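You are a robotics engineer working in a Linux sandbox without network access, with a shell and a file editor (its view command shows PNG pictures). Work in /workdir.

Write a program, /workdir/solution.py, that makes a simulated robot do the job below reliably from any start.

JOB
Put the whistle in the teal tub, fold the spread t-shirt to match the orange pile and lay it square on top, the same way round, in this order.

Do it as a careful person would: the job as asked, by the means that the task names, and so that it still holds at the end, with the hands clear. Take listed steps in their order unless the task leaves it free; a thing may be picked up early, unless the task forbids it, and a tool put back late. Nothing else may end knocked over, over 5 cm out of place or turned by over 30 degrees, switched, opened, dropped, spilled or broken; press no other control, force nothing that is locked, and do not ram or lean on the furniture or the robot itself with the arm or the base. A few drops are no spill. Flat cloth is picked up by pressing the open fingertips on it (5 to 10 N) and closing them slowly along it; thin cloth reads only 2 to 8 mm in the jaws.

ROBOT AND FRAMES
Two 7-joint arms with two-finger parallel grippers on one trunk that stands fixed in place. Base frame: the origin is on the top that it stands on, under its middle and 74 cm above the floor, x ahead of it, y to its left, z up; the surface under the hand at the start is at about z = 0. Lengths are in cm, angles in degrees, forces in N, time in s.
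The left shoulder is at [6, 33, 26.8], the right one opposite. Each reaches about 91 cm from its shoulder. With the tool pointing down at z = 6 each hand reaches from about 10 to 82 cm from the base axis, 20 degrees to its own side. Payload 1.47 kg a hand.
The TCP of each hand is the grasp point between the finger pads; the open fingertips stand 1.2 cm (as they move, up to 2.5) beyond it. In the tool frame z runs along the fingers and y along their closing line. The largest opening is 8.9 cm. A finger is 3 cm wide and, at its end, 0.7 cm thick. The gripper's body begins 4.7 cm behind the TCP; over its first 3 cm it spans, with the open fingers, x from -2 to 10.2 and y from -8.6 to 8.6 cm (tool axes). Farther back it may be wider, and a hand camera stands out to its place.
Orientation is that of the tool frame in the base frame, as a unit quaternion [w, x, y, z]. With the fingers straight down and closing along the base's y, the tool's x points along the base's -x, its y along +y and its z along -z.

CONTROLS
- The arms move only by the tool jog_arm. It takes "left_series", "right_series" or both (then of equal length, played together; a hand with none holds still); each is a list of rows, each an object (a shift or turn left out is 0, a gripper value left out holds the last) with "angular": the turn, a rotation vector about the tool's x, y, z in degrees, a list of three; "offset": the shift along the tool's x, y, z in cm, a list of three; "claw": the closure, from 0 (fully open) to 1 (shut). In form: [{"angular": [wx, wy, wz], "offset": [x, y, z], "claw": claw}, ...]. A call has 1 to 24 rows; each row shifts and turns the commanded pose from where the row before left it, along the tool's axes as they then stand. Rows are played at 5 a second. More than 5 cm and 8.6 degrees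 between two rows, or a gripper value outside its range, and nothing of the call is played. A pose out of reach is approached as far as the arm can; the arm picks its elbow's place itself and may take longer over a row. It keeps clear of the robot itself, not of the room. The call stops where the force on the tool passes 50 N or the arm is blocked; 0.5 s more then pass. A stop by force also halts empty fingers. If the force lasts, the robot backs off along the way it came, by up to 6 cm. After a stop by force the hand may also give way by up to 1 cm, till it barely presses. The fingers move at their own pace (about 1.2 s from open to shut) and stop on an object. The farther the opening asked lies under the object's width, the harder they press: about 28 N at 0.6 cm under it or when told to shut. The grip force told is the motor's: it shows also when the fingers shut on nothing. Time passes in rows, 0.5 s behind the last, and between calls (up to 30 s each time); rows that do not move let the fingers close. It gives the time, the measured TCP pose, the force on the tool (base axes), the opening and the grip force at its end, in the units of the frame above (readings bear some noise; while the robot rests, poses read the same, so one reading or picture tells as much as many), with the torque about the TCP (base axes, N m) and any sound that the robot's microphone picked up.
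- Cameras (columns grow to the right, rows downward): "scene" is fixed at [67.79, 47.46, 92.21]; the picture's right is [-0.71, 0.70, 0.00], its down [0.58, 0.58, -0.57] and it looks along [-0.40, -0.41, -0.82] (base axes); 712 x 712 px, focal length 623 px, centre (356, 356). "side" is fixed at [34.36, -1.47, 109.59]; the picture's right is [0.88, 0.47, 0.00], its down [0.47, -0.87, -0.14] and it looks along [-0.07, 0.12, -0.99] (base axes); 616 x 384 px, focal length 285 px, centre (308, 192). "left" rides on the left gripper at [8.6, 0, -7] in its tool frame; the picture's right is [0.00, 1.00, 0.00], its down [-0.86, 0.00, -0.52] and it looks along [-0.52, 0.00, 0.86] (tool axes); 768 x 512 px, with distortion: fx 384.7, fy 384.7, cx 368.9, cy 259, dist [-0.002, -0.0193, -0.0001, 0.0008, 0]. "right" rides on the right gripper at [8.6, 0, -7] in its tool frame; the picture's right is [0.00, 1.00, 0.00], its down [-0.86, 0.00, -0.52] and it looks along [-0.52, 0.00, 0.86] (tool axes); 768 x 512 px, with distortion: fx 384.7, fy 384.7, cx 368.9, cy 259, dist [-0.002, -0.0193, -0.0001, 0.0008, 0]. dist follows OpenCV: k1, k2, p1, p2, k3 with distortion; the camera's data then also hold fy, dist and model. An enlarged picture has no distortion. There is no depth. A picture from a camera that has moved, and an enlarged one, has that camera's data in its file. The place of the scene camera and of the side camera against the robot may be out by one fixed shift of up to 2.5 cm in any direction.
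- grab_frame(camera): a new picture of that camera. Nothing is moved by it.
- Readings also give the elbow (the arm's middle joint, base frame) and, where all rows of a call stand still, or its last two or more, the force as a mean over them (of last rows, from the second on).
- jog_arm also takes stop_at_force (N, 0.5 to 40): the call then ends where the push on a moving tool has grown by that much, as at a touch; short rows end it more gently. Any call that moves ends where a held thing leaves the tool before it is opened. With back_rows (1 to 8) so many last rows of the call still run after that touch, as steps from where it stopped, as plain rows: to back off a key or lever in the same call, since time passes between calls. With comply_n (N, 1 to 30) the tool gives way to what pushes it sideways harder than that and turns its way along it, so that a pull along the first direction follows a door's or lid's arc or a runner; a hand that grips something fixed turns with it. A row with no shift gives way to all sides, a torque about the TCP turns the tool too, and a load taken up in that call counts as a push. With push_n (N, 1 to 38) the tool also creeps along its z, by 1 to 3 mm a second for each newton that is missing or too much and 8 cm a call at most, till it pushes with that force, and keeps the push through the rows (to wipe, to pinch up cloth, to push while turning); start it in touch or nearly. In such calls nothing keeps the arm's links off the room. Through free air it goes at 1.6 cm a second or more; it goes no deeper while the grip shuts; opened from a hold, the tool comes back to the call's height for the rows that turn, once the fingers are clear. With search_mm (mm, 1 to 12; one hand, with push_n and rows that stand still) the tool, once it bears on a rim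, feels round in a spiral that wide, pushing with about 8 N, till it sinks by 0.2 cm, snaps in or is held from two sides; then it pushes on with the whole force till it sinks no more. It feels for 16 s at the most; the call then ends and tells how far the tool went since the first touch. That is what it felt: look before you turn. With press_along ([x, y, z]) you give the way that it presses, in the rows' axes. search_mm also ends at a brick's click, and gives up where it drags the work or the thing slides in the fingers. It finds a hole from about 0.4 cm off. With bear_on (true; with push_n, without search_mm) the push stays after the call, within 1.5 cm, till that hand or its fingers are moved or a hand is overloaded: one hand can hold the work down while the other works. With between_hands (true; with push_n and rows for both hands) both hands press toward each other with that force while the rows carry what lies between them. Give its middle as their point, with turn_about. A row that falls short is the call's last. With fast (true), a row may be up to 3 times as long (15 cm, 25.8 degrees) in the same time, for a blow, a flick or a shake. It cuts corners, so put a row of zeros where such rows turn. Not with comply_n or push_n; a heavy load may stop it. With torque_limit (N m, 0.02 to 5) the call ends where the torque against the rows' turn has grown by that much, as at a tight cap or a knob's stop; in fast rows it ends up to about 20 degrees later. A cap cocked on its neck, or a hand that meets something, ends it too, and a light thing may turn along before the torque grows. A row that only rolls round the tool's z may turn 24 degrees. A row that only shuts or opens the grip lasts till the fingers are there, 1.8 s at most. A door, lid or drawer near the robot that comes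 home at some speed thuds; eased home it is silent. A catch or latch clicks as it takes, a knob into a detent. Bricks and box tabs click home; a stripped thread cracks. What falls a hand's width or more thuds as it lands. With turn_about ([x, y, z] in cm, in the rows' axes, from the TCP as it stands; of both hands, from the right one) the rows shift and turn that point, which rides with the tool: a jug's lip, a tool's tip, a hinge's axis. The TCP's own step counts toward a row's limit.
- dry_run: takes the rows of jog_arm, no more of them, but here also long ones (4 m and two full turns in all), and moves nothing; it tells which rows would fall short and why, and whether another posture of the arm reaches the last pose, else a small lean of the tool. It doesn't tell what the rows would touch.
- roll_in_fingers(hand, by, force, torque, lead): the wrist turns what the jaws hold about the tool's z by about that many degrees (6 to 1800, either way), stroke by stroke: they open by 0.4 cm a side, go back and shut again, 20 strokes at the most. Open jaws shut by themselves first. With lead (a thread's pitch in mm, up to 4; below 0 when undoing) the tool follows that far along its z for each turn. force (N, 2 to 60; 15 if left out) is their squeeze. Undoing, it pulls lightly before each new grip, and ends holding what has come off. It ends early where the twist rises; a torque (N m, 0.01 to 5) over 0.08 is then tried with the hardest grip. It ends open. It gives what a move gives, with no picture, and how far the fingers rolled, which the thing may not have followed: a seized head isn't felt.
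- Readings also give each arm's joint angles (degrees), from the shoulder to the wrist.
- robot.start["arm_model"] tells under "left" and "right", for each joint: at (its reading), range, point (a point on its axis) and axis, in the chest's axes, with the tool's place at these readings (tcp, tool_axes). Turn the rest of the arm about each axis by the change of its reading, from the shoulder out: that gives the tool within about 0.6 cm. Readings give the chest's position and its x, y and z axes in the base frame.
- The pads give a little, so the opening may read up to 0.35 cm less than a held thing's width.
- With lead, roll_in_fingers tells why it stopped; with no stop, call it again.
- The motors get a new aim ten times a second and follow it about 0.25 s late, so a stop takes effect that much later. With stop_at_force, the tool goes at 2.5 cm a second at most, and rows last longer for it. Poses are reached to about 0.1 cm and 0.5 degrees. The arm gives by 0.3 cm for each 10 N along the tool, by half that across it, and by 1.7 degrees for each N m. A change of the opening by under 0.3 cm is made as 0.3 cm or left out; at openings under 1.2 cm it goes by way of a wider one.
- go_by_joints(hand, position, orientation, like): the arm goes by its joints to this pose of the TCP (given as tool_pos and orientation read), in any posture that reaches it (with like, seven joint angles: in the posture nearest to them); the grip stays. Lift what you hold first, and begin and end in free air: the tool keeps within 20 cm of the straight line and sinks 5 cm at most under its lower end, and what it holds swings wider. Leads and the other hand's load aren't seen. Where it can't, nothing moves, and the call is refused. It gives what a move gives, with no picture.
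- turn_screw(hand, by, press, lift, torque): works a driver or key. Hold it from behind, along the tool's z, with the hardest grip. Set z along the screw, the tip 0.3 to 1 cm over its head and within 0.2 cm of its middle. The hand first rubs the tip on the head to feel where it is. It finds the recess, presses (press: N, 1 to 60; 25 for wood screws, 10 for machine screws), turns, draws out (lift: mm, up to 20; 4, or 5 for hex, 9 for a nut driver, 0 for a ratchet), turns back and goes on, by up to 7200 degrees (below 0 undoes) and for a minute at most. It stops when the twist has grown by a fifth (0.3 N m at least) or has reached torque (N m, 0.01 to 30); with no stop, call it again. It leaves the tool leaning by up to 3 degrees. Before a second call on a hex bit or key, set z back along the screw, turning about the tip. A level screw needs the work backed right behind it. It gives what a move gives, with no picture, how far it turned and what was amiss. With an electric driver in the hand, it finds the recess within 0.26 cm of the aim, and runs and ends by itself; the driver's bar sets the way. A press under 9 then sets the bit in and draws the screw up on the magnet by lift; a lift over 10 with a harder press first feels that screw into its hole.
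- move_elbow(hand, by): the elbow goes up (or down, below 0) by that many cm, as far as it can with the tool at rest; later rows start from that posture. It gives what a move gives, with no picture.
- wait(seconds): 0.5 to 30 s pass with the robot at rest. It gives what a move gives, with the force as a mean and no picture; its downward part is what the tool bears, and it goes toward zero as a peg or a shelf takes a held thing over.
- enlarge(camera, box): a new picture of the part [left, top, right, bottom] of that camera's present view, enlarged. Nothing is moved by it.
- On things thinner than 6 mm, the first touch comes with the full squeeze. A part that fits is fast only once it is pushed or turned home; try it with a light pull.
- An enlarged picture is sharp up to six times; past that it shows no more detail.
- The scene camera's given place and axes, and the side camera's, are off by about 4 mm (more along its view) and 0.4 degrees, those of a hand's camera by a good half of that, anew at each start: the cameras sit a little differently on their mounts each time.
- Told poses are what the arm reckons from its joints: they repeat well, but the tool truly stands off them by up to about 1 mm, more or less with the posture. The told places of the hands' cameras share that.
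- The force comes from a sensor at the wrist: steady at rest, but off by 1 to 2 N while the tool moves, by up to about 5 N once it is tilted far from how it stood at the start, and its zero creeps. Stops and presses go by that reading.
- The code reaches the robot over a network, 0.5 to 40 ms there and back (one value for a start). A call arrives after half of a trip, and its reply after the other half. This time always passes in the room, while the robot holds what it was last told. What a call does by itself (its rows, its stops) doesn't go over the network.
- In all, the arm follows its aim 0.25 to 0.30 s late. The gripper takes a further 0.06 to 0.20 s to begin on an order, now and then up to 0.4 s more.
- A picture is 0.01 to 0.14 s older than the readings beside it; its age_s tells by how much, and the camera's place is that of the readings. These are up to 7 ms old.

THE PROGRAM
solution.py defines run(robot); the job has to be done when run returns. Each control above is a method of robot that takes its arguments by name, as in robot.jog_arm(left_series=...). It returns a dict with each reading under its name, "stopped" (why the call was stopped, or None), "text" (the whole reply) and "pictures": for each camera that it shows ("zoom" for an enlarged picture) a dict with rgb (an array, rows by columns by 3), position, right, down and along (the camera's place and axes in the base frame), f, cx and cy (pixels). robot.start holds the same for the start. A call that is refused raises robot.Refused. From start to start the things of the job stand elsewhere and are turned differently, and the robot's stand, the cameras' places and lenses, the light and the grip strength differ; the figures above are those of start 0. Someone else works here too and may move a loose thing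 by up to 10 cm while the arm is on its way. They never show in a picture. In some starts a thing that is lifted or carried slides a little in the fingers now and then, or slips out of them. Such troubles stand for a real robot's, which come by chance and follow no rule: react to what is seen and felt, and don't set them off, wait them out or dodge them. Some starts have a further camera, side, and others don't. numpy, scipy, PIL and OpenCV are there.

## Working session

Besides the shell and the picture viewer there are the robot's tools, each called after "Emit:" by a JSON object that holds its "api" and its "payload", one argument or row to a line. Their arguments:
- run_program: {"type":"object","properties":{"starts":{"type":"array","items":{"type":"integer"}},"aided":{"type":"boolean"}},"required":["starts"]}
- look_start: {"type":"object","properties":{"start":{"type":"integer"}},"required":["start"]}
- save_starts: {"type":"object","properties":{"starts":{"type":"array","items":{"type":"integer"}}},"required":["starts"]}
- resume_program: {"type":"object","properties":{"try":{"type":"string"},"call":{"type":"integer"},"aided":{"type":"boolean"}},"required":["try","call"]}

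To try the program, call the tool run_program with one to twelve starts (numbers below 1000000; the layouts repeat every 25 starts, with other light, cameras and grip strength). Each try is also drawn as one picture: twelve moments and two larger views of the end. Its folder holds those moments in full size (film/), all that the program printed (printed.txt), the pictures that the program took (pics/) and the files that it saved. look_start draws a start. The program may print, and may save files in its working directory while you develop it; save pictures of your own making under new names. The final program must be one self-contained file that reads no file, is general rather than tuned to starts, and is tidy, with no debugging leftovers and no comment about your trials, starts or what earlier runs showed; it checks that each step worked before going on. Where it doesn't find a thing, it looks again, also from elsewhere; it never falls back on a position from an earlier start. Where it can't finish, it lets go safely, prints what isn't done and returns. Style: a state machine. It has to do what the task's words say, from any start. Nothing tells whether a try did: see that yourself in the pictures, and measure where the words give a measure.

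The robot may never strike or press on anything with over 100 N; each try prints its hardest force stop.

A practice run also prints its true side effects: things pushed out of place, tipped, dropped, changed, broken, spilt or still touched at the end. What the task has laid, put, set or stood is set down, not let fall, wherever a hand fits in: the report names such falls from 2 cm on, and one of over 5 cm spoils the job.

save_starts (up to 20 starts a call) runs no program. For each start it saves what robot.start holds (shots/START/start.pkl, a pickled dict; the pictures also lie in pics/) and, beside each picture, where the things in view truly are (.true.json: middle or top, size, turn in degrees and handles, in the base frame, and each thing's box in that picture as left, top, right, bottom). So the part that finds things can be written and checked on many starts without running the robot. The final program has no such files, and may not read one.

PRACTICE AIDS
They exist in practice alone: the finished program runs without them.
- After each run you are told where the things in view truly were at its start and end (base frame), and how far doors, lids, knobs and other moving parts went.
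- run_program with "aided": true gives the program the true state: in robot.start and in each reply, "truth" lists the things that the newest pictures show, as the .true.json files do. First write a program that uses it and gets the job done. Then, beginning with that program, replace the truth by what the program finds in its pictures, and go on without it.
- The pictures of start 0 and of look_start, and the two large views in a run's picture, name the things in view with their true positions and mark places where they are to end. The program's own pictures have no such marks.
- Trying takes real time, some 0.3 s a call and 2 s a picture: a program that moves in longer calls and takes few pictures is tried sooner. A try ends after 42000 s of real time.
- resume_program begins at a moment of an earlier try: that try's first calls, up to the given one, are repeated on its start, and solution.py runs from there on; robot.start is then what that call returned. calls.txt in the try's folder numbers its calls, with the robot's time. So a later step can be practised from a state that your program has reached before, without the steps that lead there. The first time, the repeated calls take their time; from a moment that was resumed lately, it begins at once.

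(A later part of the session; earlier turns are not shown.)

```bash
cd /workdir; cat src/b_sight.py
```

```text
# ---------------------------------------------------------------- sight

WHISTLE_HEIGHT = 1.8
TUB_HEIGHT, TUB_WALL = 4.0, 0.45


class View:
    """A picture from a hand's camera, with that hand's own fingers masked out."""

    def __init__(self, picture, opening):
        self.rgb = np.asarray(picture["rgb"])
        self.position = np.asarray(picture["position"], float)
        self.axes = np.column_stack([picture["right"], picture["down"], picture["along"]]).astype(float)
        self.f = np.array([picture["f"], picture.get("fy", picture["f"])], float)
        self.centre = np.array([picture["cx"], picture["cy"]], float)
        self.dist = np.asarray(picture.get("dist", np.zeros(5)), float)
        self.clear = np.ones(self.rgb.shape[:2], np.uint8)
        gap = max(0.0, 14 * opening - 6)
        finger = np.array([(gap, 32), (32 + 17 * opening, 32), (38 + 19.5 * opening, 78), (54 + 19.5 * opening, 78),
                           (64 + 23 * opening, 135), (82 + 23 * opening, 135), (107 + 22 * opening, 175),
                           (250 + 14 * opening, 254), (gap, 254)])
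        for mirror in (1, -1):
            cv2.fillPoly(self.clear, [np.int32(self.centre + finger * [mirror, 1])], 0)

    def pixels(self, points):
        local = (points - self.position) @ self.axes
        depth = np.maximum(local[..., 2], 1e-3)
        x, y = local[..., 0] / depth, local[..., 1] / depth
        k1, k2, p1, p2, k3 = self.dist
        r2 = np.minimum(x * x + y * y, 3.0)
        gain = 1 + r2 * (k1 + r2 * (k2 + r2 * k3))
        x, y = (x * gain + 2 * p1 * x * y + p2 * (r2 + 2 * x * x),
                y * gain + p1 * (r2 + 2 * y * y) + 2 * p2 * x * y)
        return np.clip(x * self.f[0] + self.centre[0], -9, 9999), np.clip(y * self.f[1] + self.centre[1], -9, 9999)

    def sample(self, points):
        """The colours seen at a grid of points, and which of them are in sight."""
        column, row = (np.float32(a - 0.5) for a in self.pixels(points))
        colours = cv2.remap(self.rgb, column, row, cv2.INTER_LINEAR, borderMode=cv2.BORDER_REPLICATE)
        seen = cv2.remap(self.clear, column, row, cv2.INTER_NEAREST) > 0
        return cv2.GaussianBlur(colours.astype(np.float32), (0, 0), 0.7), seen


def orangeness(colours):
    return (colours[..., 0] - colours[..., 1]) / (colours.sum(-1) + 25.0)


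def tealness(colours):
    return (np.minimum(colours[..., 1], colours[..., 2]) - colours[..., 0]) / (colours.sum(-1) + 12.0)


class Plan:
    """A top view of a level patch at some height, put together from several pictures."""

    def __init__(self, views, x_range, y_range, z, cell):
        self.cell = cell
        grid = np.meshgrid(np.arange(*x_range, cell), np.arange(*y_range, cell), indexing="ij")
        self.points = WORLD.point(*grid, z)
        self.samples = [view.sample(self.points) for view in views]
        self.sightings = np.sum([seen for _, seen in self.samples], axis=0)
        self.seen = self.sightings > 0

    @classmethod
    def around(cls, views, middle, radius, z, cell):
        x, y = middle[:2]
        return cls(views, (x - radius, x + radius), (y - radius, y + radius), z, cell)

    @classmethod
    def of_table(cls, views, z=0.4, cell=0.2):
        return cls(views, (-3, 67), (-78, 78), z, cell)

    def mean(self, measure):
        return np.sum([measure(colours) * seen for colours, seen in self.samples], axis=0) / np.maximum(self.sightings, 1)

    def cloth(self):
        score = self.mean(orangeness)
        if not (score > 0.15).any():
            return score > 0.15
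        level = np.median(score[score > 0.15])
        core = ndimage.binary_opening(score > 0.75 * level, iterations=max(1, round(0.6 / self.cell)))
        core |= ndimage.binary_closing(core, np.ones((3, 3)), iterations=round(1.4 / self.cell))
        rim = ndimage.binary_dilation(core, np.ones((3, 3)), iterations=max(1, round(0.8 / self.cell)))
        return ndimage.binary_fill_holes(rim & (score > 0.48 * level))

    def blobs(self, mask, least):
        """The connected parts of a mask with at least so many square cm, the largest first."""
        labels, _ = ndimage.label(mask)
        areas = np.bincount(labels.ravel())[1:] * self.cell ** 2
        return [labels == k + 1 for k in np.argsort(-areas) if areas[k] >= least]

    def area(self, mask):
        return mask.sum() * self.cell ** 2

    def middle(self, mask):
        return self.points[mask].mean(0) * LEVEL

    def nearest(self, masks, point):
        return min(masks, key=lambda mask: apart(self.middle(mask), point), default=None)


def hull_of(mask):
    filled = np.zeros(mask.shape, np.uint8)
    cv2.fillConvexPoly(filled, cv2.convexHull(np.argwhere(mask)[:, ::-1].astype(np.int32)), 1)
    return filled > 0


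class Box:
    """The smallest level rectangle round some points; its frame's u runs the long way."""

    def __init__(self, points):
        middle, (a, b), degrees = cv2.minAreaRect(np.float32(points[:, :2]))
        self.frame = Frame(middle, degrees if a >= b else degrees + 90)
        self.middle, self.length, self.width = self.frame.origin, max(a, b), min(a, b)

    def holds(self, points, margin=0.0):
        u, v = self.frame.local(points)
        return (np.abs(u) < self.length / 2 + margin) & (np.abs(v) < self.width / 2 + margin)


def locate_tub(views):
    plan = Plan.of_table(views, TUB_HEIGHT / 2, 0.3)
    teal = np.any([seen & (tealness(colours) > 0.1) for colours, seen in plan.samples], axis=0)
    blobs = plan.blobs(ndimage.binary_opening(teal, iterations=2), 25)
    return Box(plan.points[blobs[0]]) if blobs else None


def measure_tub(view, near):
    """The tub's footprint: what its outline covers both at the table's level and at its rim's."""
    covered = True
    for z in (0.0, TUB_HEIGHT):
        plan = Plan.around([view], near, 22, z, 0.1)
        blobs = plan.blobs(ndimage.binary_opening(plan.mean(tealness) > 0.1, iterations=2), 20)
        if not blobs:
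            return None
        covered = covered & hull_of(blobs[0])
    return Box(plan.points[covered]) if plan.area(covered) > 30 else None


def black_area_in(view, tub):
    """How many square cm of something black lie on the tub's floor."""
    plan = Plan.around([view], tub.middle, 8, WHISTLE_HEIGHT, 0.1)
    colours, seen = plan.samples[0]
    black = seen & tub.holds(plan.points, -TUB_WALL) & (tealness(colours) < 0.11) & (colours.max(-1) < 130)
    return plan.area(ndimage.binary_opening(black, iterations=2))


class Whistle:
    """A black shape of the whistle's size, with its round barrel and the way its mouthpiece points."""

    def __init__(self, plan, mask):
        self.box = Box(plan.points[mask])
        depth = ndimage.distance_transform_edt(mask)
        self.barrel = plan.middle(depth > 0.85 * depth.max())
        distance = apart(plan.points, self.barrel)
        self.mouth = unit(plan.middle(mask & (distance > 0.7 * distance[mask].max())) - self.barrel)
        beside = ndimage.binary_dilation(mask, iterations=round(2.2 / plan.cell))
        self.by_cloth = plan.area(beside & (plan.mean(orangeness) > 0.15)) > 0.5


def whistles_in(plan):
    colours, seen = plan.samples[0]
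    red = colours[..., 0]
    ground = cv2.medianBlur(np.uint8(red), 2 * round(4.5 / plan.cell) + 1)
    dark = (red < 0.45 * ground) & (tealness(colours) < 0.13) & (orangeness(colours) < 0.12)
    cut_off = ndimage.binary_dilation(~seen, border_value=1)
    found = []
    for with_shadow in plan.blobs(ndimage.binary_opening(dark & seen), 2.5):
        black = with_shadow & (red < np.median(red[with_shadow]) + 0.12 * ground)
        for mask in plan.blobs(ndimage.binary_fill_holes(black), 2.5)[:1]:
            if plan.area(mask) < 15 and not (mask & cut_off).any():
                whistle = Whistle(plan, mask)
                if 3.3 < whistle.box.length < 7.8 and 1.3 < whistle.box.width < 4.6:
                    found.append(whistle)
    return found


def locate_whistles(views):
    """Whistle shapes on the table, first those on which the most pictures agree."""
    found = [whistles_in(Plan.of_table([view], WHISTLE_HEIGHT / 2, 0.15)) for view in views]
    ranked = []
    for view, whistles in zip(views, found):
        for whistle in whistles:
            patch = Plan.around(views, whistle.box.middle, 4, WHISTLE_HEIGHT / 2, 1.0)
            votes = sum(1 if any(apart(w.box.middle, whistle.box.middle) < 3 for w in others) else -int(seen.all())
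                        for others, (_, seen) in zip(found, patch.samples))
            if votes >= 0:
                ranked.append((-votes, apart(view.position, whistle.barrel), whistle))
    return [whistle for *_, whistle in sorted(ranked, key=lambda entry: entry[:2])]


def line_fit(along, across):
    """A robust line across = offset + slope * along."""
    keep = np.ones(len(along), bool)
    for _ in range(4):
        slope, offset = np.polyfit(along[keep], across[keep], 1)
        error = np.abs(across - offset - slope * along)
        keep = error <= max(0.25, 2.0 * np.median(error))
    return np.array([offset, slope])


class Outline:
    """The outline of a garment, measured in a frame."""
    STEP = 0.4

    def __init__(self, points, frame):
        self.u, self.v = frame.local(points)

    def _edge(self, along, across, sign, low, high):
        stations = np.arange(low, high, self.STEP)
        index = np.round((along - low) / self.STEP).astype(int)
        inside = (index >= 0) & (index < len(stations))
        ends = np.full(len(stations), -np.inf)
        np.maximum.at(ends, index[inside], sign * across[inside])
        found = np.isfinite(ends)
        if found.sum() < max(2, len(stations) // 2):
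            raise Trouble("an edge of the cloth is not where it should be")
        return stations[found], sign * (ends[found] + 0.05)

    def side(self, sign, low, high):
        return self._edge(self.u, self.v, sign, low, high)

    def end(self, sign, low, high):
        return self._edge(self.v, self.u, sign, low, high)

    def half_width(self, sign, low, high):
        return sign * float(np.median(self.side(sign, low, high)[1]))

    def top(self):
        return float(np.percentile(self.u, 0.03))

    def bottom(self):
        return float(np.median(self.end(1, -6, 6)[1]))

    def middle_line(self, low, high):
        return (line_fit(*self.side(1, low, high)) + line_fit(*self.side(-1, low, high))) / 2


def square_frames(plan, mask):
    """The four frames at the middle of a shape along which most of its outline runs straight."""
    edge = plan.points[mask & ~ndimage.binary_erosion(mask)]

    def sharpness(degrees):
        counts = [np.bincount(((a - a.min()) / 0.2).astype(int)) for a in Frame((0, 0), degrees).local(edge)]
        return sum((ndimage.gaussian_filter1d(c.astype(float), 1.5, mode="constant") ** 2).sum() for c in counts)
    angle = max(np.arange(-45, 45, 0.5), key=sharpness)
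    return [Frame(plan.middle(mask), angle + 90 * k) for k in range(4)]


class Shirt:
    """The spread shirt: its frame has the origin on its middle line, level with the collar's tips."""

    def __init__(self, plan, mask):
        points = plan.points[mask]

        def sleeves_ahead(frame):
            u, v = frame.local(points)
            middle = (v.max() + v.min()) / 2
            spread = np.abs(v - middle)
            return -u[spread > 0.9 * spread.max()].mean() - 3 * abs(middle)
        frame = max(square_frames(plan, mask), key=sleeves_ahead)
        for _ in range(2):
            outline = Outline(points, frame)
            top, hem = outline.top(), outline.bottom()
            frame = frame.along(top, *outline.middle_line((top + hem) / 2, hem - 2))
        outline = Outline(points, frame)
        self.frame, self.length = frame, outline.bottom()
        self.half_body = np.mean([outline.half_width(s, self.length / 2, self.length - 2) for s in (1, -1)])
        self.half_span = (np.percentile(outline.v, 99.98) - np.percentile(outline.v, 0.02)) / 2
        self.top_edge = outline.end(-1, -self.half_body, self.half_body)

    def shoulder(self, v):
        """How far down the top edge lies at a distance from the middle line."""
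        return float(np.mean(np.interp([-v, v], *self.top_edge)))


def height_of(views, middle):
    """The height at which two views of a patterned top agree best."""
    def agreement(z):
        (a, seen_a), (b, seen_b) = Plan.around(views, middle, 8, z, 0.15).samples
        a, b = (grey - cv2.GaussianBlur(grey, (0, 0), 8) for grey in (a.sum(-1), b.sum(-1)))
        return np.corrcoef(a[seen_a & seen_b], b[seen_a & seen_b])[0, 1]
    return float(max(np.arange(1.0, 12.0, 0.1), key=agreement))


class Pile:
    """Folded shirts seen from above: the frame's origin is the middle of their collar edge."""

    def __init__(self, views, near, collar_to_hem):
        self.height = height_of(views, near)
        self.top = self.height + 0.5
        plan = Plan.around(views[-1:], near, 25, self.height - 1.0, 0.15)
        blob = plan.nearest(plan.blobs(plan.cloth(), 250), near)
        if blob is None:
            raise Trouble("the pile is not in sight")
        mask = hull_of(blob)
        self.outline = plan.points[blob & ~ndimage.binary_erosion(blob)]
        printed = ndimage.binary_erosion(mask, iterations=8) & plan.seen & (plan.mean(orangeness) < 0.08)
        if plan.area(printed) > 10 and apart(plan.middle(printed), plan.middle(mask)) > 2:
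            collar_to_hem = plan.middle(printed) - plan.middle(mask)
        frame = max(square_frames(plan, mask), key=lambda f: f.u @ collar_to_hem)
        outline = Outline(plan.points[mask], frame)
        self.frame = frame.along(outline.top(), *outline.middle_line(-7, 7))
        self.length = outline.bottom() - outline.top()
        self.width = outline.half_width(1, -7, 7) + outline.half_width(-1, -7, 7)
        self.middle = self.frame.point(self.length / 2, 0)

    def covers(self, points, margin=0.0):
        u, v = self.frame.local(points)
        return (-margin < u) & (u < self.length + margin) & (np.abs(v) < self.width / 2 + margin)

    def floor_at(self, point):
        """The height of what a thing at this point would lie on."""
        return self.top if self.covers(point) else 0.0

    def follow(self, view):
        """Finds the pile again by its far end and sides; tells whether it has been moved."""
        plan = Plan.around([view], self.middle, 26, self.height - 1.0, 0.15)
        blobs = plan.blobs(plan.cloth() & (self.frame.local(plan.points)[0] > 4), 120)
        save_plan(plan, "follow.jpg", blobs[0] if blobs else None)  #dbg
        if not blobs or plan.area(ndimage.binary_dilation(blobs[0], iterations=3) & ~plan.seen) > 2:
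            return False
        mask = hull_of(blobs[0])
        frame = max(square_frames(plan, mask), key=lambda f: f.u @ self.frame.u)
        outline = Outline(plan.points[mask], frame)
        end = outline.bottom()
        width = sum(outline.half_width(side, end - 11, end - 2) for side in (1, -1))
        frame = frame.along(end - self.length, *outline.middle_line(end - 11, end - 2))
        middle = frame.point(self.length / 2, 0)
        note("follow", middle - self.middle, frame.degrees - self.frame.degrees, width)  #dbg
        if apart(middle, self.middle) < 2.0 or abs(width - self.width) > 2.0:
            return False
        self.frame, self.middle = frame, middle
        return True
```

```bash
cd /workdir; sed -n 1,420p src/c_job.py
```

```text
# ---------------------------------------------------------------- the job

WHISTLE_OPENING = 4.0
WHISTLE_OUTLINE = np.array([[-2.0, 0.0], [-1.0, 1.1], [-1.0, -1.1], [0.8, 1.1], [0.8, -1.1], [3.4, 0.5], [3.4, -0.5]])
FINGER_CORNERS = np.array([[x, side * y, z] for x in (-FINGER_HALF, FINGER_HALF) for side in (1, -1)
                           for y, z in [(2.2, TIP)] + [(2.65, z) for z in np.arange(0.25, -2.5, -0.5)]])
SURVEY_SPOTS = ((38.0, 23.0), (40.0, 44.0), (46.0, 13.0))

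NEAREST_PINCH = 10.0
END_INSET = 2.4
SIDE_OPENING = 3.2
FOLD_INSET = 0.75
FIRST_DRAW = (4.5, 10.0)
SIDE_LIFT = (2.3, 1.2)
SIDE_PULL = (0.7, 1.2)
STRIP_OPENING = 4.5
STRIP_INSET = 3.2
INNER_TILTS = ((40, 0), (45, 5), (50, 10), (58, 20))
MOST_VISITS = 8


class State(Enum):
    SURVEY = auto()
    FIND_WHISTLE = auto()
    PICK_WHISTLE = auto()
    PASS_WHISTLE = auto()
    PUT_IN_TUB = auto()
    CHECK_TUB = auto()
    MEASURE_SHIRT = auto()
    SLIDE_SHIRT = auto()
    FOLD_SIDE = auto()
    PINCH_STRIP = auto()
    CARRY_STRIP = auto()
    LAY_ON_PILE = auto()
    CHECK_STACK = auto()
    DONE = auto()


class Job:
    """One method for each state; each returns the state that follows."""

    def __init__(self, robot):
        self.arms = Arms(robot)
        self.undone = ["the whistle is not in the tub", "the t-shirt is not folded onto the pile"]
        self.outer = self.inner = None
        self.table = self.cloth = self.pile = self.tub = None
        self.whistle = self.held = None
        self.ruled_out = []
        self.shirt = self.frame = self.strip_half = None
        self.folded = []
        self.laying = None

    def run(self):
        state, visits = State.SURVEY, dict.fromkeys(State, 0)
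        state = restore(self, state)  #dbg
        try:
            while state is not State.DONE:
                visits[state] += 1
                log(self.arms, state.name)  #dbg
                keep(self, state)  #dbg
                if state.name == STOP_AT: return  #dbg
                if visits[state] > MOST_VISITS:
                    raise Trouble(f"{state.name} does not succeed")
                state = getattr(self, state.name.lower())()
                if SKIP_WHISTLE and state is State.FIND_WHISTLE: state = State.MEASURE_SHIRT  #dbg
        except (Trouble, self.arms.robot.Refused) as trouble:
            self.let_go()
            print(f"Not done: {'; '.join(self.undone)} ({trouble}).")

    def let_go(self):
        """Sets down what the hands hold and draws them clear."""
        arms = self.arms
        holding = [h for h in HANDS if 0.12 < arms.opening(h) < 2.6 and arms.state[h + "_grip_force"] > 5]
        if holding:
            sink = min(arms.pose(h)[0][2] for h in holding) - TIP - 1.0
            arms.move({h: [shifted(arms.pose(h), -max(sink, 0.1) * UP)] for h in holding}, stop_at_force=4)
            arms.jaws(holding, 3.2)
        arms.rise(HANDS, 22)

    # ---- looking

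    def look_over_table(self, spot=SURVEY_SPOTS[0]):
        axes = leaning(upright(vec(1, 0)), vec(1, 0), 22)
        self.arms.rise(HANDS, 12)
        if not self.arms.travel_all({h: (vec(spot[0], SIDE[h] * spot[1], 45), axes) for h in HANDS}):
            raise Trouble("the hands cannot get above the table")
        if max(self.arms.opening(h) for h in HANDS) > 0.5:
            self.arms.jaws(HANDS, 0)
        return [self.arms.look(h) for h in HANDS]

    def look_at_cloth(self, views):
        """Keeps the top view and the spread shirt's mask; returns the masks of other cloth."""
        self.table = Plan.of_table(views)
        blobs = self.table.blobs(self.table.cloth(), 200)
        if not blobs:
            raise Trouble("no cloth is in sight")
        self.cloth = blobs[0]
        save_plan(self.table, f"plan_{self.arms.n:03d}.jpg", self.cloth)  #dbg
        return blobs[1:]

    def measure_pile(self, near, collar_to_hem):
        outward = self.arms.outward(self.outer, near)
        axes = leaning(upright(outward), outward, 18)
        above = (near * LEVEL + 46 * UP - axes @ CAMERA, axes)
        if not self.arms.travel(self.outer, shifted(above, -9 * SIDE[self.outer] * axes[:, 1])):
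            raise Trouble("the hand cannot get above the pile")
        views = [self.arms.look(self.outer)]
        self.arms.move({self.outer: [above]})
        pile = Pile(views + [self.arms.look(self.outer)], near, collar_to_hem)
        note("pile", pile.frame.origin, pile.frame.degrees, pile.length, pile.width, pile.height)  #dbg
        return pile

    def park(self, hand):
        return self.arms.travel(hand, (vec(26, SIDE[hand] * 52, 45), upright(heading(SIDE[hand] * 45))))

    def survey(self):
        views = []
        for spot in SURVEY_SPOTS:
            views += self.look_over_table(spot)
            piles, self.tub = self.look_at_cloth(views), locate_tub(views)
            if piles and self.tub:
                near = self.table.middle(piles[0])
                self.outer, self.inner = HANDS if near[1] > 0 else HANDS[::-1]
                self.pile = self.measure_pile(near, Shirt(self.table, self.cloth).frame.u)
                return State.FIND_WHISTLE
        raise Trouble("the pile or the tub is not in sight")

    # ---- the whistle

    def find_whistle(self):
        doubtful = []
        for spot in SURVEY_SPOTS:
            views = self.look_over_table(spot)
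            self.tub = locate_tub(views) or self.tub
            for whistle in locate_whistles(views):
                note("sighted", whistle.barrel, bearing(whistle.mouth))  #dbg
                at_foot = min(apart(whistle.barrel, self.arms.shoulder[h]) for h in HANDS) < 9
                failures = sum(apart(whistle.barrel, point) < 3 for point in self.ruled_out)
                if not (at_foot or failures or self.tub.holds(whistle.barrel, 3.0)):
                    self.whistle = whistle
                    return State.PICK_WHISTLE
                doubtful.append((failures + at_foot, whistle))
        if not doubtful:
            raise Trouble("the whistle is not in sight")
        self.whistle = min(doubtful, key=lambda entry: entry[0])[1]
        return State.PICK_WHISTLE

    def grasp_pose(self, whistle, twist, lean):
        """The jaws close across the barrel; the hand leans about their closing line, so both tips stay level."""
        camera_side = turn(UP, twist) @ whistle.mouth
        height = self.pile.floor_at(whistle.barrel) + (0.75 if whistle.by_cloth else 0.45)
        return at_tips(whistle.barrel + 0.3 * whistle.mouth + height * UP, leaning(upright(camera_side), camera_side, lean))

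    def ways_to_grasp(self, hand):
        """Twists and leans with which a hand reaches the whistle, the plainest first."""
        ways = []
        for twist in (0, 20, -20, 180, 200, 160):
            for lean in (0, 15, -15, 30, 45)[:4 if hand == self.outer else 5]:
                pose = self.grasp_pose(self.whistle, twist, lean)
                if self.arms.in_reach(hand, pose) and self.arms.in_reach(hand, hovering(pose)):
                    cost = abs(lean) + 0.6 * abs(wrap(2 * twist)) / 2 + 0.1 * self.arms.wrist_roll(hand, pose)
                    ways.append((cost, twist, lean))
        return [way[1:] for way in sorted(ways)]

    def hover_over_whistle(self):
        """Brings a hand over the whistle, the tub's own if it can; returns it with its twist and lean."""
        by_other_arm = apart(self.whistle.barrel, self.arms.shoulder[self.inner]) < 20
        for hand, other in [(self.outer, self.inner), (self.inner, self.outer)][int(by_other_arm):]:
            ways = self.ways_to_grasp(hand)[:6]
            if ways and self.park(other):
                for way in ways:
                    pose = self.grasp_pose(self.whistle, *way)
                    if self.arms.travel(hand, hovering(pose)) and self.arms.could_move(hand, pose):
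                        return hand, way
        return None, None

    def pick_whistle(self):
        arms, expected = self.arms, self.whistle
        hand, way = self.hover_over_whistle()
        sightings = []
        if hand:
            arms.jaws([hand], WHISTLE_OPENING)
            height = self.pile.floor_at(expected.barrel) + WHISTLE_HEIGHT / 2
            sightings = whistles_in(Plan.around([arms.look(hand)], expected.barrel, 14, height, 0.1))
        if not sightings:
            self.ruled_out.append(expected.barrel)
            return State.FIND_WHISTLE
        self.whistle = whistle = min(sightings, key=lambda w: apart(w.barrel, expected.barrel))
        note("close", hand, way, whistle.barrel, bearing(whistle.mouth), whistle.by_cloth)  #dbg
        pose = self.grasp_pose(whistle, *way)
        if apart(whistle.barrel, expected.barrel) > 3 or whistle.mouth @ expected.mouth < 0.9:
            return State.PICK_WHISTLE
        if arms.move({hand: [backed(pose, 3.0)]}) and arms.move({hand: [pose]}, step=0.6, stop_at_force=6):
            arms.jaws([hand], 0)
        log(arms, "grasp", [hand])  #dbg
        if not 1.7 < arms.opening(hand) < 3.2:
            arms.jaws([hand], WHISTLE_OPENING)
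            arms.move({hand: [hovering(pose)]})
            return State.FIND_WHISTLE
        p, axes = arms.pose(hand)
        outline = Frame(whistle.barrel, bearing(whistle.mouth))
        floor = self.pile.floor_at(whistle.barrel)
        points = np.vstack([outline.point(*WHISTLE_OUTLINE.T, floor + z) for z in (0.0, WHISTLE_HEIGHT)])
        self.held = ((points - p) @ axes, way[1])
        arms.move({hand: [hovering(pose)]})
        if not self.holds_whistle(hand):
            return State.FIND_WHISTLE
        return State.PUT_IN_TUB if hand == self.outer else State.PASS_WHISTLE

    def holds_whistle(self, hand):
        return self.arms.opening(hand) > 0.4

    def set_whistle_down(self, hand, pose):
        """Lowers the whistle till it touches and lets go; tells whether it has come down to the pose."""
        arms, above = self.arms, shifted(pose, 5.5 * UP)
        arms.move({hand: [above]})
        arms.move({hand: [shifted(pose, -0.8 * UP)]}, step=0.5, stop_at_force=4)
        log(arms, "down", [hand]); note("  aimed", pose[0])  #dbg
        arrived = arms.pose(hand)[0][2] < pose[0][2] + 1.5
        if arrived:
            arms.jaws([hand], max(arms.opening(hand), 2.2) + 0.9)
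        arms.move({hand: [above, hovering(pose)]})
        return arrived

    def pass_whistle(self):
        """Lays the whistle on bare table where the tub's hand reaches it."""
        arms, table = self.arms, self.table
        bare = table.seen & (ndimage.distance_transform_edt(~table.cloth()) * table.cell > 6)
        spans = np.array([apart(table.points, arms.shoulder[h]) for h in HANDS])
        x = table.points[..., 0]
        free = bare & ~self.tub.holds(table.points, 10) & (spans.min(0) > 27) & (20 < x) & (x < 55)
        if not free.any():
            raise Trouble("there is no room to pass the whistle on")
        spot = table.points[free][np.argmin(spans.max(0)[free])] * LEVEL
        along = arms.outward(self.outer, spot)
        poses = [at_tips(spot + 0.5 * UP, leaning(upright(d), d, self.held[1])) for d in (along, -along, np.cross(UP, along))]
        for pose in poses:
            arrived = arms.in_reach(self.inner, pose) and arms.travel(self.inner, hovering(pose))
            if not self.holds_whistle(self.inner) or (arrived and self.set_whistle_down(self.inner, pose)):
                self.ruled_out = []
                return State.FIND_WHISTLE
        raise Trouble("the whistle cannot be passed on")

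    def poses_in_tub(self):
        """Poses that have the whistle on the tub's floor and the hand clear of its walls, the roomiest first."""
        arms, tub, options = self.arms, self.tub, []
        outward = arms.outward(self.outer, tub.middle)
        for lean in (0, 8, 14, 19, 24, 30):
            for degrees in range(0, 360, 15):
                axes = leaning(upright(heading(tub.frame.degrees + degrees)), -outward, lean)
                parts = np.vstack([self.held[0], FINGER_CORNERS]) @ axes.T
                z = TUB_WALL - parts[:, 2].min()
                u, v = Frame((0, 0), tub.frame.degrees).local(parts[parts[:, 2] + z < TUB_HEIGHT + 0.2])
                room = min(tub.length - np.ptp(u), tub.width - np.ptp(v)) / 2 - TUB_WALL
                pose = (tub.frame.point(-(u.max() + u.min()) / 2, -(v.max() + v.min()) / 2, z), axes)
                corners = pose[0] + HAND_CORNERS @ axes.T
                clear = corners[:, 2].min() > 5.5 and apart(corners, arms.shoulder[self.outer]).min() > 9
                if clear and arms.in_reach(self.outer, pose):
                    options.append((0.015 * lean + 0.002 * arms.wrist_roll(self.outer, pose) - min(room, 1.0), pose, lean, degrees, room))
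        note("tub options", [(o[2], o[3], round(o[4], 2)) for o in sorted(options, key=lambda o: o[0])[:4]])  #dbg
        return [option[1] for option in sorted(options, key=lambda option: option[0])]

    def put_in_tub(self):
        arms, hand = self.arms, self.outer
        for pose in self.poses_in_tub()[:10]:
            arrived = arms.travel(hand, hovering(pose, 13))
            if not self.holds_whistle(hand):
                return State.CHECK_TUB if apart(arms.pose(hand)[0], self.tub.middle) < 12 else State.FIND_WHISTLE
            if arrived and arms.could_move(hand, pose):
                break
        else:
            raise Trouble("the hand cannot get into the tub")
        view, expected = arms.look(hand), self.tub
        self.tub = measure_tub(view, expected.middle) or locate_tub([view]) or expected
        note("tub", self.tub.middle, self.tub.frame.degrees, self.tub.length, self.tub.width)  #dbg
        near = [p for p in self.poses_in_tub() if np.trace(p[1].T @ pose[1]) > 2.85]
        if apart(self.tub.middle, expected.middle) > 2.5 or not near or not self.set_whistle_down(hand, near[0]):
            return State.PUT_IN_TUB
        return State.CHECK_TUB

    def check_tub(self):
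        for rise in (0, 10):
            self.arms.move({self.outer: [backed(self.arms.pose(self.outer), rise + 2)]})
            view = self.arms.look(self.outer)
            tub = measure_tub(view, self.tub.middle)
            if tub: note("black in tub", black_area_in(view, tub))  #dbg
            if tub and black_area_in(view, tub) > 2.0:
                self.undone.pop(0)
                return State.MEASURE_SHIRT
        return State.FIND_WHISTLE

    # ---- the shirt

    def fold_line(self):
        """How far from the shirt's middle line its sides are folded."""
        return self.pile.width / 2 - FOLD_INSET

    def fold_ends(self):
        """Where along a fold line the hands pinch, the nearer place first."""
        ends = (self.shirt.shoulder(self.fold_line()) + END_INSET, self.shirt.length - END_INSET)
        return ends if self.frame.u[0] > 0 else ends[::-1]

    def measure_shirt(self):
        self.look_at_cloth(self.look_over_table())
        if not self.folded:
            self.shirt = Shirt(self.table, self.cloth)
            self.frame = self.shirt.frame
            note("shirt", self.frame.origin, self.frame.degrees, self.shirt.length, self.shirt.half_body, self.shirt.half_span)  #dbg
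            if self.frame.u @ self.pile.frame.u < 0.5:
                raise Trouble("the t-shirt lies turned too far from the pile")
            too_near = self.frame.point(self.fold_ends()[0], 0)[0] < NEAREST_PINCH
            return State.SLIDE_SHIRT if too_near else State.FOLD_SIDE
        for _ in range(2):
            outline = Outline(self.table.points[self.cloth], self.frame)
            hem = outline.bottom()
            top = hem - self.shirt.length
            if len(self.folded) == 1:
                side = self.folded[0]
                line = line_fit(*outline.side(-side, hem - 25, hem - 2)) + [side * self.shirt.half_body, 0]
            else:
                line = outline.middle_line(top + 6, hem - 2)
            self.frame = self.frame.along(top, *line)
        outline = Outline(self.table.points[self.cloth], self.frame)
        edges = [outline.half_width(side, 6, self.shirt.length - 2) for side in self.folded]
        note("folded", self.frame.origin, self.frame.degrees, "top", outline.top(), [outline.side(s, 4, self.shirt.length - 1)[1][::12].round(1).tolist() for s in self.folded])  #dbg
        if max(abs(edge - self.fold_line()) for edge in edges) > 4:
            raise Trouble("a side of the t-shirt has not folded under")
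        self.strip_half = np.mean(edges)
        return State.FOLD_SIDE if len(self.folded) == 1 else State.PINCH_STRIP

    def lies_as_seen(self, hand):
        """Whether the cloth below a hand still lies where it was measured."""
        colours, seen = self.arms.look(hand).sample(self.table.points)
        below = seen & (apart(self.table.points, self.arms.pose(hand)[0]) < 14)
        bare = below & ~ndimage.binary_dilation(self.cloth, iterations=6) & (orangeness(colours) > 0.15)
        bare &= ~self.pile.covers(self.table.points, 5.0)
        rim = below & ndimage.binary_erosion(self.cloth, iterations=6) & ~ndimage.binary_erosion(self.cloth, iterations=14)
        wrong = self.table.area(bare) + self.table.area(rim & (orangeness(colours) < 0.08))
        note("  lies as seen", hand, self.table.area(below), self.table.area(bare), wrong)  #dbg
        return wrong < 25

    def slide_shirt(self):
        """Presses on the far end and draws the shirt away from the robot's stand."""
        arms, u = self.arms, self.fold_ends()[1] - 2 * math.copysign(1, self.frame.u[0])
        ahead = self.frame.u * math.copysign(1, self.frame.u[0])
        poses = {h: at_tips(self.frame.point(u, 0, 0.2) + 10 * SIDE[h] * np.cross(UP, ahead), upright(ahead)) for h in HANDS}
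        shift = vec(NEAREST_PINCH + 3 - self.frame.point(self.fold_ends()[0], 0)[0], 0)
        arms.move({h: [shifted(poses[h], 12 * UP), shifted(poses[h], 3 * UP)] for h in HANDS}, opening=1.5)
        if arms.press(poses, 1.5, 5.0):
            arms.move({h: [shifted(arms.pose(h), shift)] for h in HANDS}, step=1.5)
        arms.rise(HANDS, 16)
        return State.MEASURE_SHIRT

    def fold_side(self):
        """Lifts one fold line till the side hangs free, then lays the body out again over it."""
        arms, frame, count = self.arms, self.frame, len(self.folded)
        off_centre = frame.point(self.shirt.length / 2, 0)[1]
        side = -self.folded[0] if count else -math.copysign(1, off_centre * frame.v[1])
        draw = 0.0 if count else np.clip(abs(off_centre), *FIRST_DRAW)
        target = Frame(frame.point(0, side * draw), frame.degrees)
        far = "left" if side * frame.v[1] > 0 else "right"
        ahead = math.copysign(1, frame.u[0])
        u = {h: self.fold_ends()[h == far] for h in HANDS}

        def station(place, v, z, stretch=0.0):
            return {h: at_tips(place.point(u[h] + ahead * stretch * (0.5 if h == far else -0.5), side * v, z),
                               upright(ahead * place.u)) for h in HANDS}
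        line, half_bite = self.fold_line(), SIDE_OPENING / 2
        if not arms.move_together([station(frame, line, 14)], opening=SIDE_OPENING) or not self.lies_as_seen(far):
            return State.MEASURE_SHIRT
        arms.move_together([station(frame, line, 3)])
        if not arms.pinch(station(frame, line, 0.2), SIDE_OPENING, -side * frame.v * (half_bite - 0.2)):
            arms.jaws(HANDS, SIDE_OPENING)
            return State.MEASURE_SHIRT
        log(arms, "side pinch")  #dbg
        lift = self.shirt.half_span - line - half_bite + SIDE_LIFT[count]
        end = line - half_bite + SIDE_PULL[count]
        arms.move_together([station(frame, line - half_bite - 1.5, 3, 0.4), station(target, end - lift + 1, lift, 0.4),
                            station(target, end - 1, 1.8, 0.4), station(target, end, 1.3, 0.4)], step=3.0)
        log(arms, "side laid")  #dbg
        arms.jaws(HANDS, 2.0)
        arms.move_together([station(target, end + 0.7, 4), station(target, end + 0.7, 14)])
        self.frame = target
        self.folded.append(side)
        return State.MEASURE_SHIRT

    def strip_station(self, frame, u, z, tilt=INNER_TILTS[0], stretch=0.3):
        """Both hands across a garment; the inner one leans, to clear the other and to reach farther."""
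        across = frame.v * math.copysign(1, SIDE[self.outer] * frame.v[1])
        aside = (self.strip_half - STRIP_INSET + stretch / 2) * across
        inner_axes = turn(UP, -SIDE[self.outer] * tilt[1]) @ leaning(upright(across), across, tilt[0])
        return {self.outer: at_tips(frame.point(u, 0, z) + aside, upright(across)),
                self.inner: at_tips(frame.point(u, 0, z) - aside, inner_axes)}

    def doubled_length(self):
        return self.shirt.length / 2 + 0.7

    def pinch_strip(self):
        arms, u = self.arms, self.doubled_length()
        above = self.strip_station(self.frame, u, 14, stretch=0)
        if not arms.travel_all(above):
            raise Trouble("the hands cannot get above the t-shirt")
        arms.jaws(HANDS, STRIP_OPENING)
        if not self.lies_as_seen(self.outer):
            return State.MEASURE_SHIRT
        arms.move_together([self.strip_station(self.frame, u, 4, stretch=0)])
        if not arms.pinch(self.strip_station(self.frame, u, 0.4, stretch=0), STRIP_OPENING):
            arms.jaws(HANDS, STRIP_OPENING)
            return State.MEASURE_SHIRT
        log(arms, "strip pinch"); shots(arms, "pinch")  #dbg
        hang = u - STRIP_OPENING / 2
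        arms.move_together([self.strip_station(self.frame, u - 1, 3), self.strip_station(self.frame, u - 10, hang + 2),
                            self.strip_station(self.frame, u - 10, self.pile.top + hang + 4)], step=3.0)
        return State.CARRY_STRIP

    def laying_path(self, place, tilt):
        """The doubled shirt hangs before the pile, sinks till its ends land and is laid out toward the far edge."""
        top, hang = self.pile.top, self.doubled_length() - STRIP_OPENING / 2
```

```bash
cd /workdir; sed -n 418,490p src/c_job.py; cat src/z_dbg.py; cat tools/build.py; cat tools/judge.py; ls runs; ls runs/010_start109 runs/010_start109/pics
```

```text
    def laying_path(self, place, tilt):
        """The doubled shirt hangs before the pile, sinks till its ends land and is laid out toward the far edge."""
        top, hang = self.pile.top, self.doubled_length() - STRIP_OPENING / 2
        end = self.pile.length - STRIP_OPENING / 2 + 0.45
        return [self.strip_station(place, end - hang - 3.5, top + hang + 4),
                self.strip_station(place, end - 11.5, top + 13, np.mean([INNER_TILTS[0], tilt], axis=0)),
                self.strip_station(place, end - 1, top + 2.2, tilt),
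                self.strip_station(place, end, top + 1.8, tilt)]

    def plan_laying(self):
        """The path onto the pile, or as near to it as the inner hand can go; the outer one draws the rest."""
        arms, pile = self.arms, self.pile
        goal = self.laying_path(pile.frame, INNER_TILTS[0])[-1][self.outer]
        draw = unit((goal[0] - pile.middle) * LEVEL)
        for short in np.arange(0, 30, 0.25):
            for tilt in INNER_TILTS:
                path = self.laying_path(Frame(pile.frame.origin - short * draw, pile.frame.degrees), tilt)
                poses = [station[self.inner] for station in path]
                if all(arms.in_reach(self.inner, pose) and arms.passes_other_arm(self.inner, pose) for pose in poses):
                    note("laying", short, tilt, draw)  #dbg
                    return path, goal
        raise Trouble("the pile is out of reach")

    def carry_strip(self):
        arms = self.arms
        self.laying = self.plan_laying()
        arrived = arms.move_together(self.laying[0][:1], step=3.5)
        shots(arms, "over")  #dbg
        if not arms.hold_cloth(HANDS):
            raise Trouble("the t-shirt has slipped from the fingers")
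        moved = self.pile.follow(arms.look(self.outer))
        return State.LAY_ON_PILE if arrived and not moved else State.CARRY_STRIP

    def lay_on_pile(self):
        arms = self.arms
        path, goal = self.laying
        arms.move_together(path[1:], step=2.5)
        log(arms, "laid"); shots(arms, "laid")  #dbg
        self.leave_cloth(self.inner)
        if apart(arms.pose(self.outer)[0], goal[0]) > 0.4:
            arms.move({self.outer: [goal]}, step=1.2)
        self.leave_cloth(self.outer)
        return State.CHECK_STACK

    def leave_cloth(self, hand):
        self.arms.jaws([hand], 2.2)
        pose = self.arms.pose(hand)
        self.arms.move({hand: [shifted(backed(pose, 3), UP), shifted(backed(pose, 10), 5 * UP)]})

    def check_stack(self):
        if not self.park(self.inner):
            raise Trouble("the hand cannot get clear of the pile")
        stack = self.measure_pile(self.pile.middle, self.pile.frame.u)
        final_shots(self, stack)  #dbg
        u, v = self.pile.frame.local(stack.outline)
        overhang = max(-u.min(), u.max() - self.pile.length, np.abs(v).max() - self.pile.width / 2)
        note("stack", stack.height - self.pile.height, -u.min(), u.max() - self.pile.length, v.min() + self.pile.width / 2, v.max() - self.pile.width / 2)  #dbg
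        if stack.height < self.pile.height + 0.3 or overhang > 3.0:
            raise Trouble("it does not lie square on the pile")
        self.undone.pop()
        return State.DONE


def run(robot):
    setup(robot)  #dbg
    Job(robot).run()


def note(*a):
    with open("log.txt", "a") as f:
        print(*[round(float(x), 2) if isinstance(x, (float, np.floating)) else x.round(2).tolist() if isinstance(x, np.ndarray) else x for x in a], file=f)
def truth(r, name):
    t = r.get("truth") or []
    if isinstance(t, dict): t = t.get("things")
    return [x for x in t if x["name"] == name and "centre" in x]
def layout_of(point):
    W={0:(51.2,-26.1),1:(28.8,-39.4),2:(22.9,-32.4),3:(49.8,-34.1),4:(41.5,-20.2),5:(47.3,-29.2),6:(40.4,-38.8),7:(39.6,-29.3),8:(33,-37.2),9:(31.8,-31.1),10:(41.6,-30.4),11:(39,-24.7),12:(19.2,-30.1),13:(36.5,-38.6),14:(30.9,-31.8),15:(55.1,-31.3),16:(37.8,27.3),17:(43.6,-24.4),18:(32.4,-18.5),19:(48.3,-39.6),20:(37.7,-31.5),21:(47.5,-23.7),22:(21.5,-28.8),23:(26.8,-28.4),24:(11.9,-18.5)}
    return min(W, key=lambda k: math.dist(W[k], point[:2]))
def log(g, tag, hands=HANDS):
    r = g.state
    note(f"[{g.n}] {tag} t={r['t']} real={time.time()-g.t0:.0f}", " | ".join(f"{h[0]} {np.round(r[h+'_tool_pos'],1).tolist()} F{r[h+'_force']} w{r[h+'_gripper_width']} J{[round(a) for a in r[h+'_joint angles']]}".replace(", ", ",") for h in hands))
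def shots(g, tag, cams=("scene",)):
    for c in cams:
        r = g.call("grab_frame", camera=c); p = r["pictures"][c]
        cv2.imwrite(f"s_{g.n:03d}_{tag}_{c}.jpg", p["rgb"][:, :, ::-1])
        pickle.dump({k: v for k, v in p.items() if k != "rgb"}, open(f"s_{g.n:03d}_{tag}_{c}.pkl", "wb"))
        t = truth(r, "orange t-shirt")
        if t and c == cams[0]: note("   truth", tag, str({k: t[0][k] for k in ("own_corners", "neck", "top_z")}).replace(", ", ","))
def save_plan(plan, name, mask=None):
    im = np.zeros(plan.seen.shape + (3,), np.float32)
    for c, s in plan.samples[::-1]: im[s] = c[s]
    im = im.astype(np.uint8)[:, :, ::-1].copy()
    if mask is not None: im[mask & ~ndimage.binary_erosion(mask)] = (255, 0, 0)
    cv2.imwrite(name, im)
def setup(robot):
    L=None
    if VAR:
        ws=truth(robot.start,"whistle")
        L=layout_of(ws[0]["centre"]); globals().update(VAR.get(L,{})); note("layout",L,VAR.get(L))
def final_shots(job, stack):
    g=job.arms; P=job.pile; h=job.outer
    pickle.dump(dict(origin=P.frame.origin,deg=P.frame.degrees,length=P.length,width=P.width,top=P.top,stack=stack.height),open("pile.pkl","wb"))
    if not LOOKS: return
    g.jaws([h],0); shots(g,"top",(h,))
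    across=P.frame.v*math.copysign(1,SIDE[h]*P.frame.v[1])
    for tag,d,dist,z in (("a",across,27,17),("b",-across,27,17)):
        c=P.middle+5*UP; cam=P.middle-d*dist+z*UP
        pitch=math.degrees(math.atan2(dist,z-5))
        A=leaning(upright(-d),d,pitch-31+12)
        if g.travel(h,(cam-A@CAMERA,A)): shots(g,tag,(h,))
def flat(o):
    if isinstance(o,(Frame,Pile,Shirt,Box)): return {"__c":type(o).__name__,**{k:flat(v) for k,v in o.__dict__.items()}}
    return o
def unflat(o):
    if isinstance(o,dict) and "__c" in o:
        x=object.__new__(globals()[o["__c"]]); x.__dict__.update({k:unflat(v) for k,v in o.items() if k!="__c"}); return x
    return o
def keep(job,state):
    if state.name in("MEASURE_SHIRT","PINCH_STRIP","CARRY_STRIP","LAY_ON_PILE","CHECK_STACK"):
        d={k:flat(getattr(job,k)) for k in("undone","outer","inner","pile","tub","shirt","frame","strip_half","folded","laying")}
        pickle.dump((state.name,d,job.arms.shoulder),open(f"job_{job.arms.n:03d}_{state.name}.pkl","wb"))
def restore(job,state):
    if not RESUME: return state
    import base64
    name,d,sh=pickle.loads(base64.b64decode(RESUME)); job.__dict__.update({k:unflat(v) for k,v in d.items()}); job.arms.shoulder=sh
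    return State[RESUME_AT or name]
"""build.py final | build.py dbg 'python config text'"""
import sys,re
parts=[open(f'/workdir/src/{n}.py').read() for n in ('a_motion','b_sight','c_job')]
text=''.join(parts)
if sys.argv[1]=='final':
    text=''.join(l for l in text.splitlines(True) if not l.rstrip().endswith('#dbg'))
else:
    text+=open('/workdir/src/z_dbg.py').read()+"\nSTOP_AT=None; SKIP_WHISTLE=False; VAR={}; LOOKS=True; RESUME=None; RESUME_AT=None\n"+(sys.argv[2] if len(sys.argv)>2 else '')+"\n"
if len(sys.argv)>3:
    import base64
    text+="RESUME=%r\n"%base64.b64encode(open(sys.argv[3],'rb').read()).decode()
compile(text,'solution.py','exec')
open('/workdir/solution.py','w').write(text)
print(len(text.splitlines()),'lines')
"""judge.py RUN start... : top view (true pile rectangle, +-2.5) and two side views for each try"""
import sys,glob,pickle,json,cv2,numpy as np
sys.path.insert(0,'/workdir/tools')
from cam import load,loadj,project
run=sys.argv[1]; cols=[]
for s in sys.argv[2:]:
    d=glob.glob(f'/workdir/runs/{run}_*start{s}')[0] if not s.startswith('/') else s
    L=int(d.split('start')[-1].split('_')[0])%25
    t=[]
    for c in('scene','left','right'):
        a=json.load(open(f'/workdir/shots/{L}/pics/000_{c}.true.json')); t+=a['things'] if isinstance(a,dict) else a
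    P=max([x for x in t if x['name']=='folded orange t-shirt' and 'centre' in x],key=lambda x:x['centre'][2])
    y=np.radians(P['yaw']-90); u=np.array([np.cos(y),np.sin(y),0]); v=np.array([-u[1],u[0],0]); c=np.array([*P['centre'][:2],0])
    f=glob.glob(d+'/s_*_top_*.jpg')
    if f: p=loadj(f[0])
    else: p=load([x for x in sorted(glob.glob(d+'/pics/*.png')) if 'scene' not in x and 'side' not in x][-1])
    R=1/8.; g=np.arange(-16.5,16.5,R)
    X=c+g[:,None,None]*u+g[None,:,None]*v+[0,0,5.3]
    a,b=project(p,X); im=cv2.remap(p['rgb'],(a-.5).astype('f4'),(b-.5).astype('f4'),cv2.INTER_CUBIC)[:,:,::-1].copy()
    for m,col in((0,(255,255,0)),(2.5,(0,255,0))):
        q=lambda x:int(round((x+16.5)/R))
        for k in range(q(-10.75-m),q(10.75+m),5): im[q(-12.2-m),k]=col; im[q(12.2+m),k]=col
        for k in range(q(-12.2-m),q(12.2+m),5): im[k,q(-10.75-m)]=col; im[k,q(10.75+m)]=col
    cv2.putText(im,s[-12:],(2,12),0,.45,(255,0,0),1); col=[im]
    for tag in 'ab':
        f=glob.glob(d+f'/s_*_{tag}_*.jpg')
        if f:
            p=loadj(f[0]); sg=1 if (p['position']-c)@v>0 else -1
            e=unit=(c+[0,0,4]-p['position']); e/=np.linalg.norm(e); w=np.cross(u,e); w*=np.sign(w[2]); h=np.arange(8,-6.5,-R)
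            X=c+[0,0,4]+h[:,None,None]*w*1.3-[0,0,3]+g[None,:,None]*u*1.4
            a,b=project(p,X); col.append(cv2.remap(p['rgb'],(a-.5).astype('f4'),(b-.5).astype('f4'),cv2.INTER_AREA)[:,:,::-1])
        else: col.append(np.zeros((116,264,3),np.uint8))
    cols.append(np.vstack(col))
rows=[np.hstack(cols[i:i+6]+[np.zeros_like(cols[0])]*(0 if len(cols)<=6 else 6-len(cols[i:i+6]))) for i in range(0,len(cols),6)]
cv2.imwrite('/workdir/view/j.png',np.vstack(rows))
003_start0
004_start1
004_start12
004_start13
004_start16
004_start18
004_start19
004_start22
004_start23
004_start24
004_start4
004_start5
004_start9
005_start1
005_start10
005_start11
005_start2
005_start20
005_start21
006_start1
006_start10
006_start13
006_start18
006_start20
006_start21
007_start1
007_start12
007_start15
007_start16
007_start18
007_start19
007_start20
007_start22
007_start24
007_start3
007_start7
007_start9
008_start101
008_start112
008_start116
008_start119
008_start122
008_start124
009_start1
009_start16
009_start20
009_start21
009_start23
009_start9
010_start103
010_start109
010_start115
010_start117
010_start120
010_start222
runs/010_start109:
calls.txt
film
film.png
follow.jpg
job_030_MEASURE_SHIRT.pkl
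job_046_MEASURE_SHIRT.pkl
job_061_MEASURE_SHIRT.pkl
job_066_PINCH_STRIP.pkl
job_079_CARRY_STRIP.pkl
job_082_LAY_ON_PILE.pkl
job_088_CHECK_STACK.pkl
log.txt
pics
pile.pkl
plan_005.jpg
plan_035.jpg
plan_051.jpg
plan_066.jpg
printed.txt
s_078_pinch_scene.jpg
s_078_pinch_scene.pkl
s_081_over_scene.jpg
s_081_over_scene.pkl
s_084_laid_scene.jpg
s_084_laid_scene.pkl
s_095_top_left.jpg
s_095_top_left.pkl
s_097_a_left.jpg
s_097_a_left.pkl
s_099_b_left.jpg
s_099_b_left.pkl
solution.py

runs/010_start109/pics:
000_left.json
000_left.png
000_right.json
000_right.png
000_scene.json
000_scene.png
000_side.json
000_side.png
005_left.json
005_left.png
006_right.json
006_right.png
008_left.json
008_left.png
011_left.json
011_left.png
013_left.json
013_left.png
014_right.json
014_right.png
020_left.json
020_left.png
029_left.json
029_left.png
036_left.json
036_left.png
041_left.json
041_left.png
042_right.json
042_right.png
045_right.json
045_right.png
061_left.json
061_left.png
062_right.json
062_right.png
065_left.json
065_left.png
080_left.json
080_left.png
081_right.json
081_right.png
086_left.json
086_left.png
095_scene.json
095_scene.png
099_scene.json
099_scene.png
100_left.json
100_left.png
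102_scene.json
102_scene.png
110_left.json
110_left.png
112_left.json
112_left.png
114_left.json
114_left.png
117_left.json
117_left.png
119_left.json
119_left.png
```

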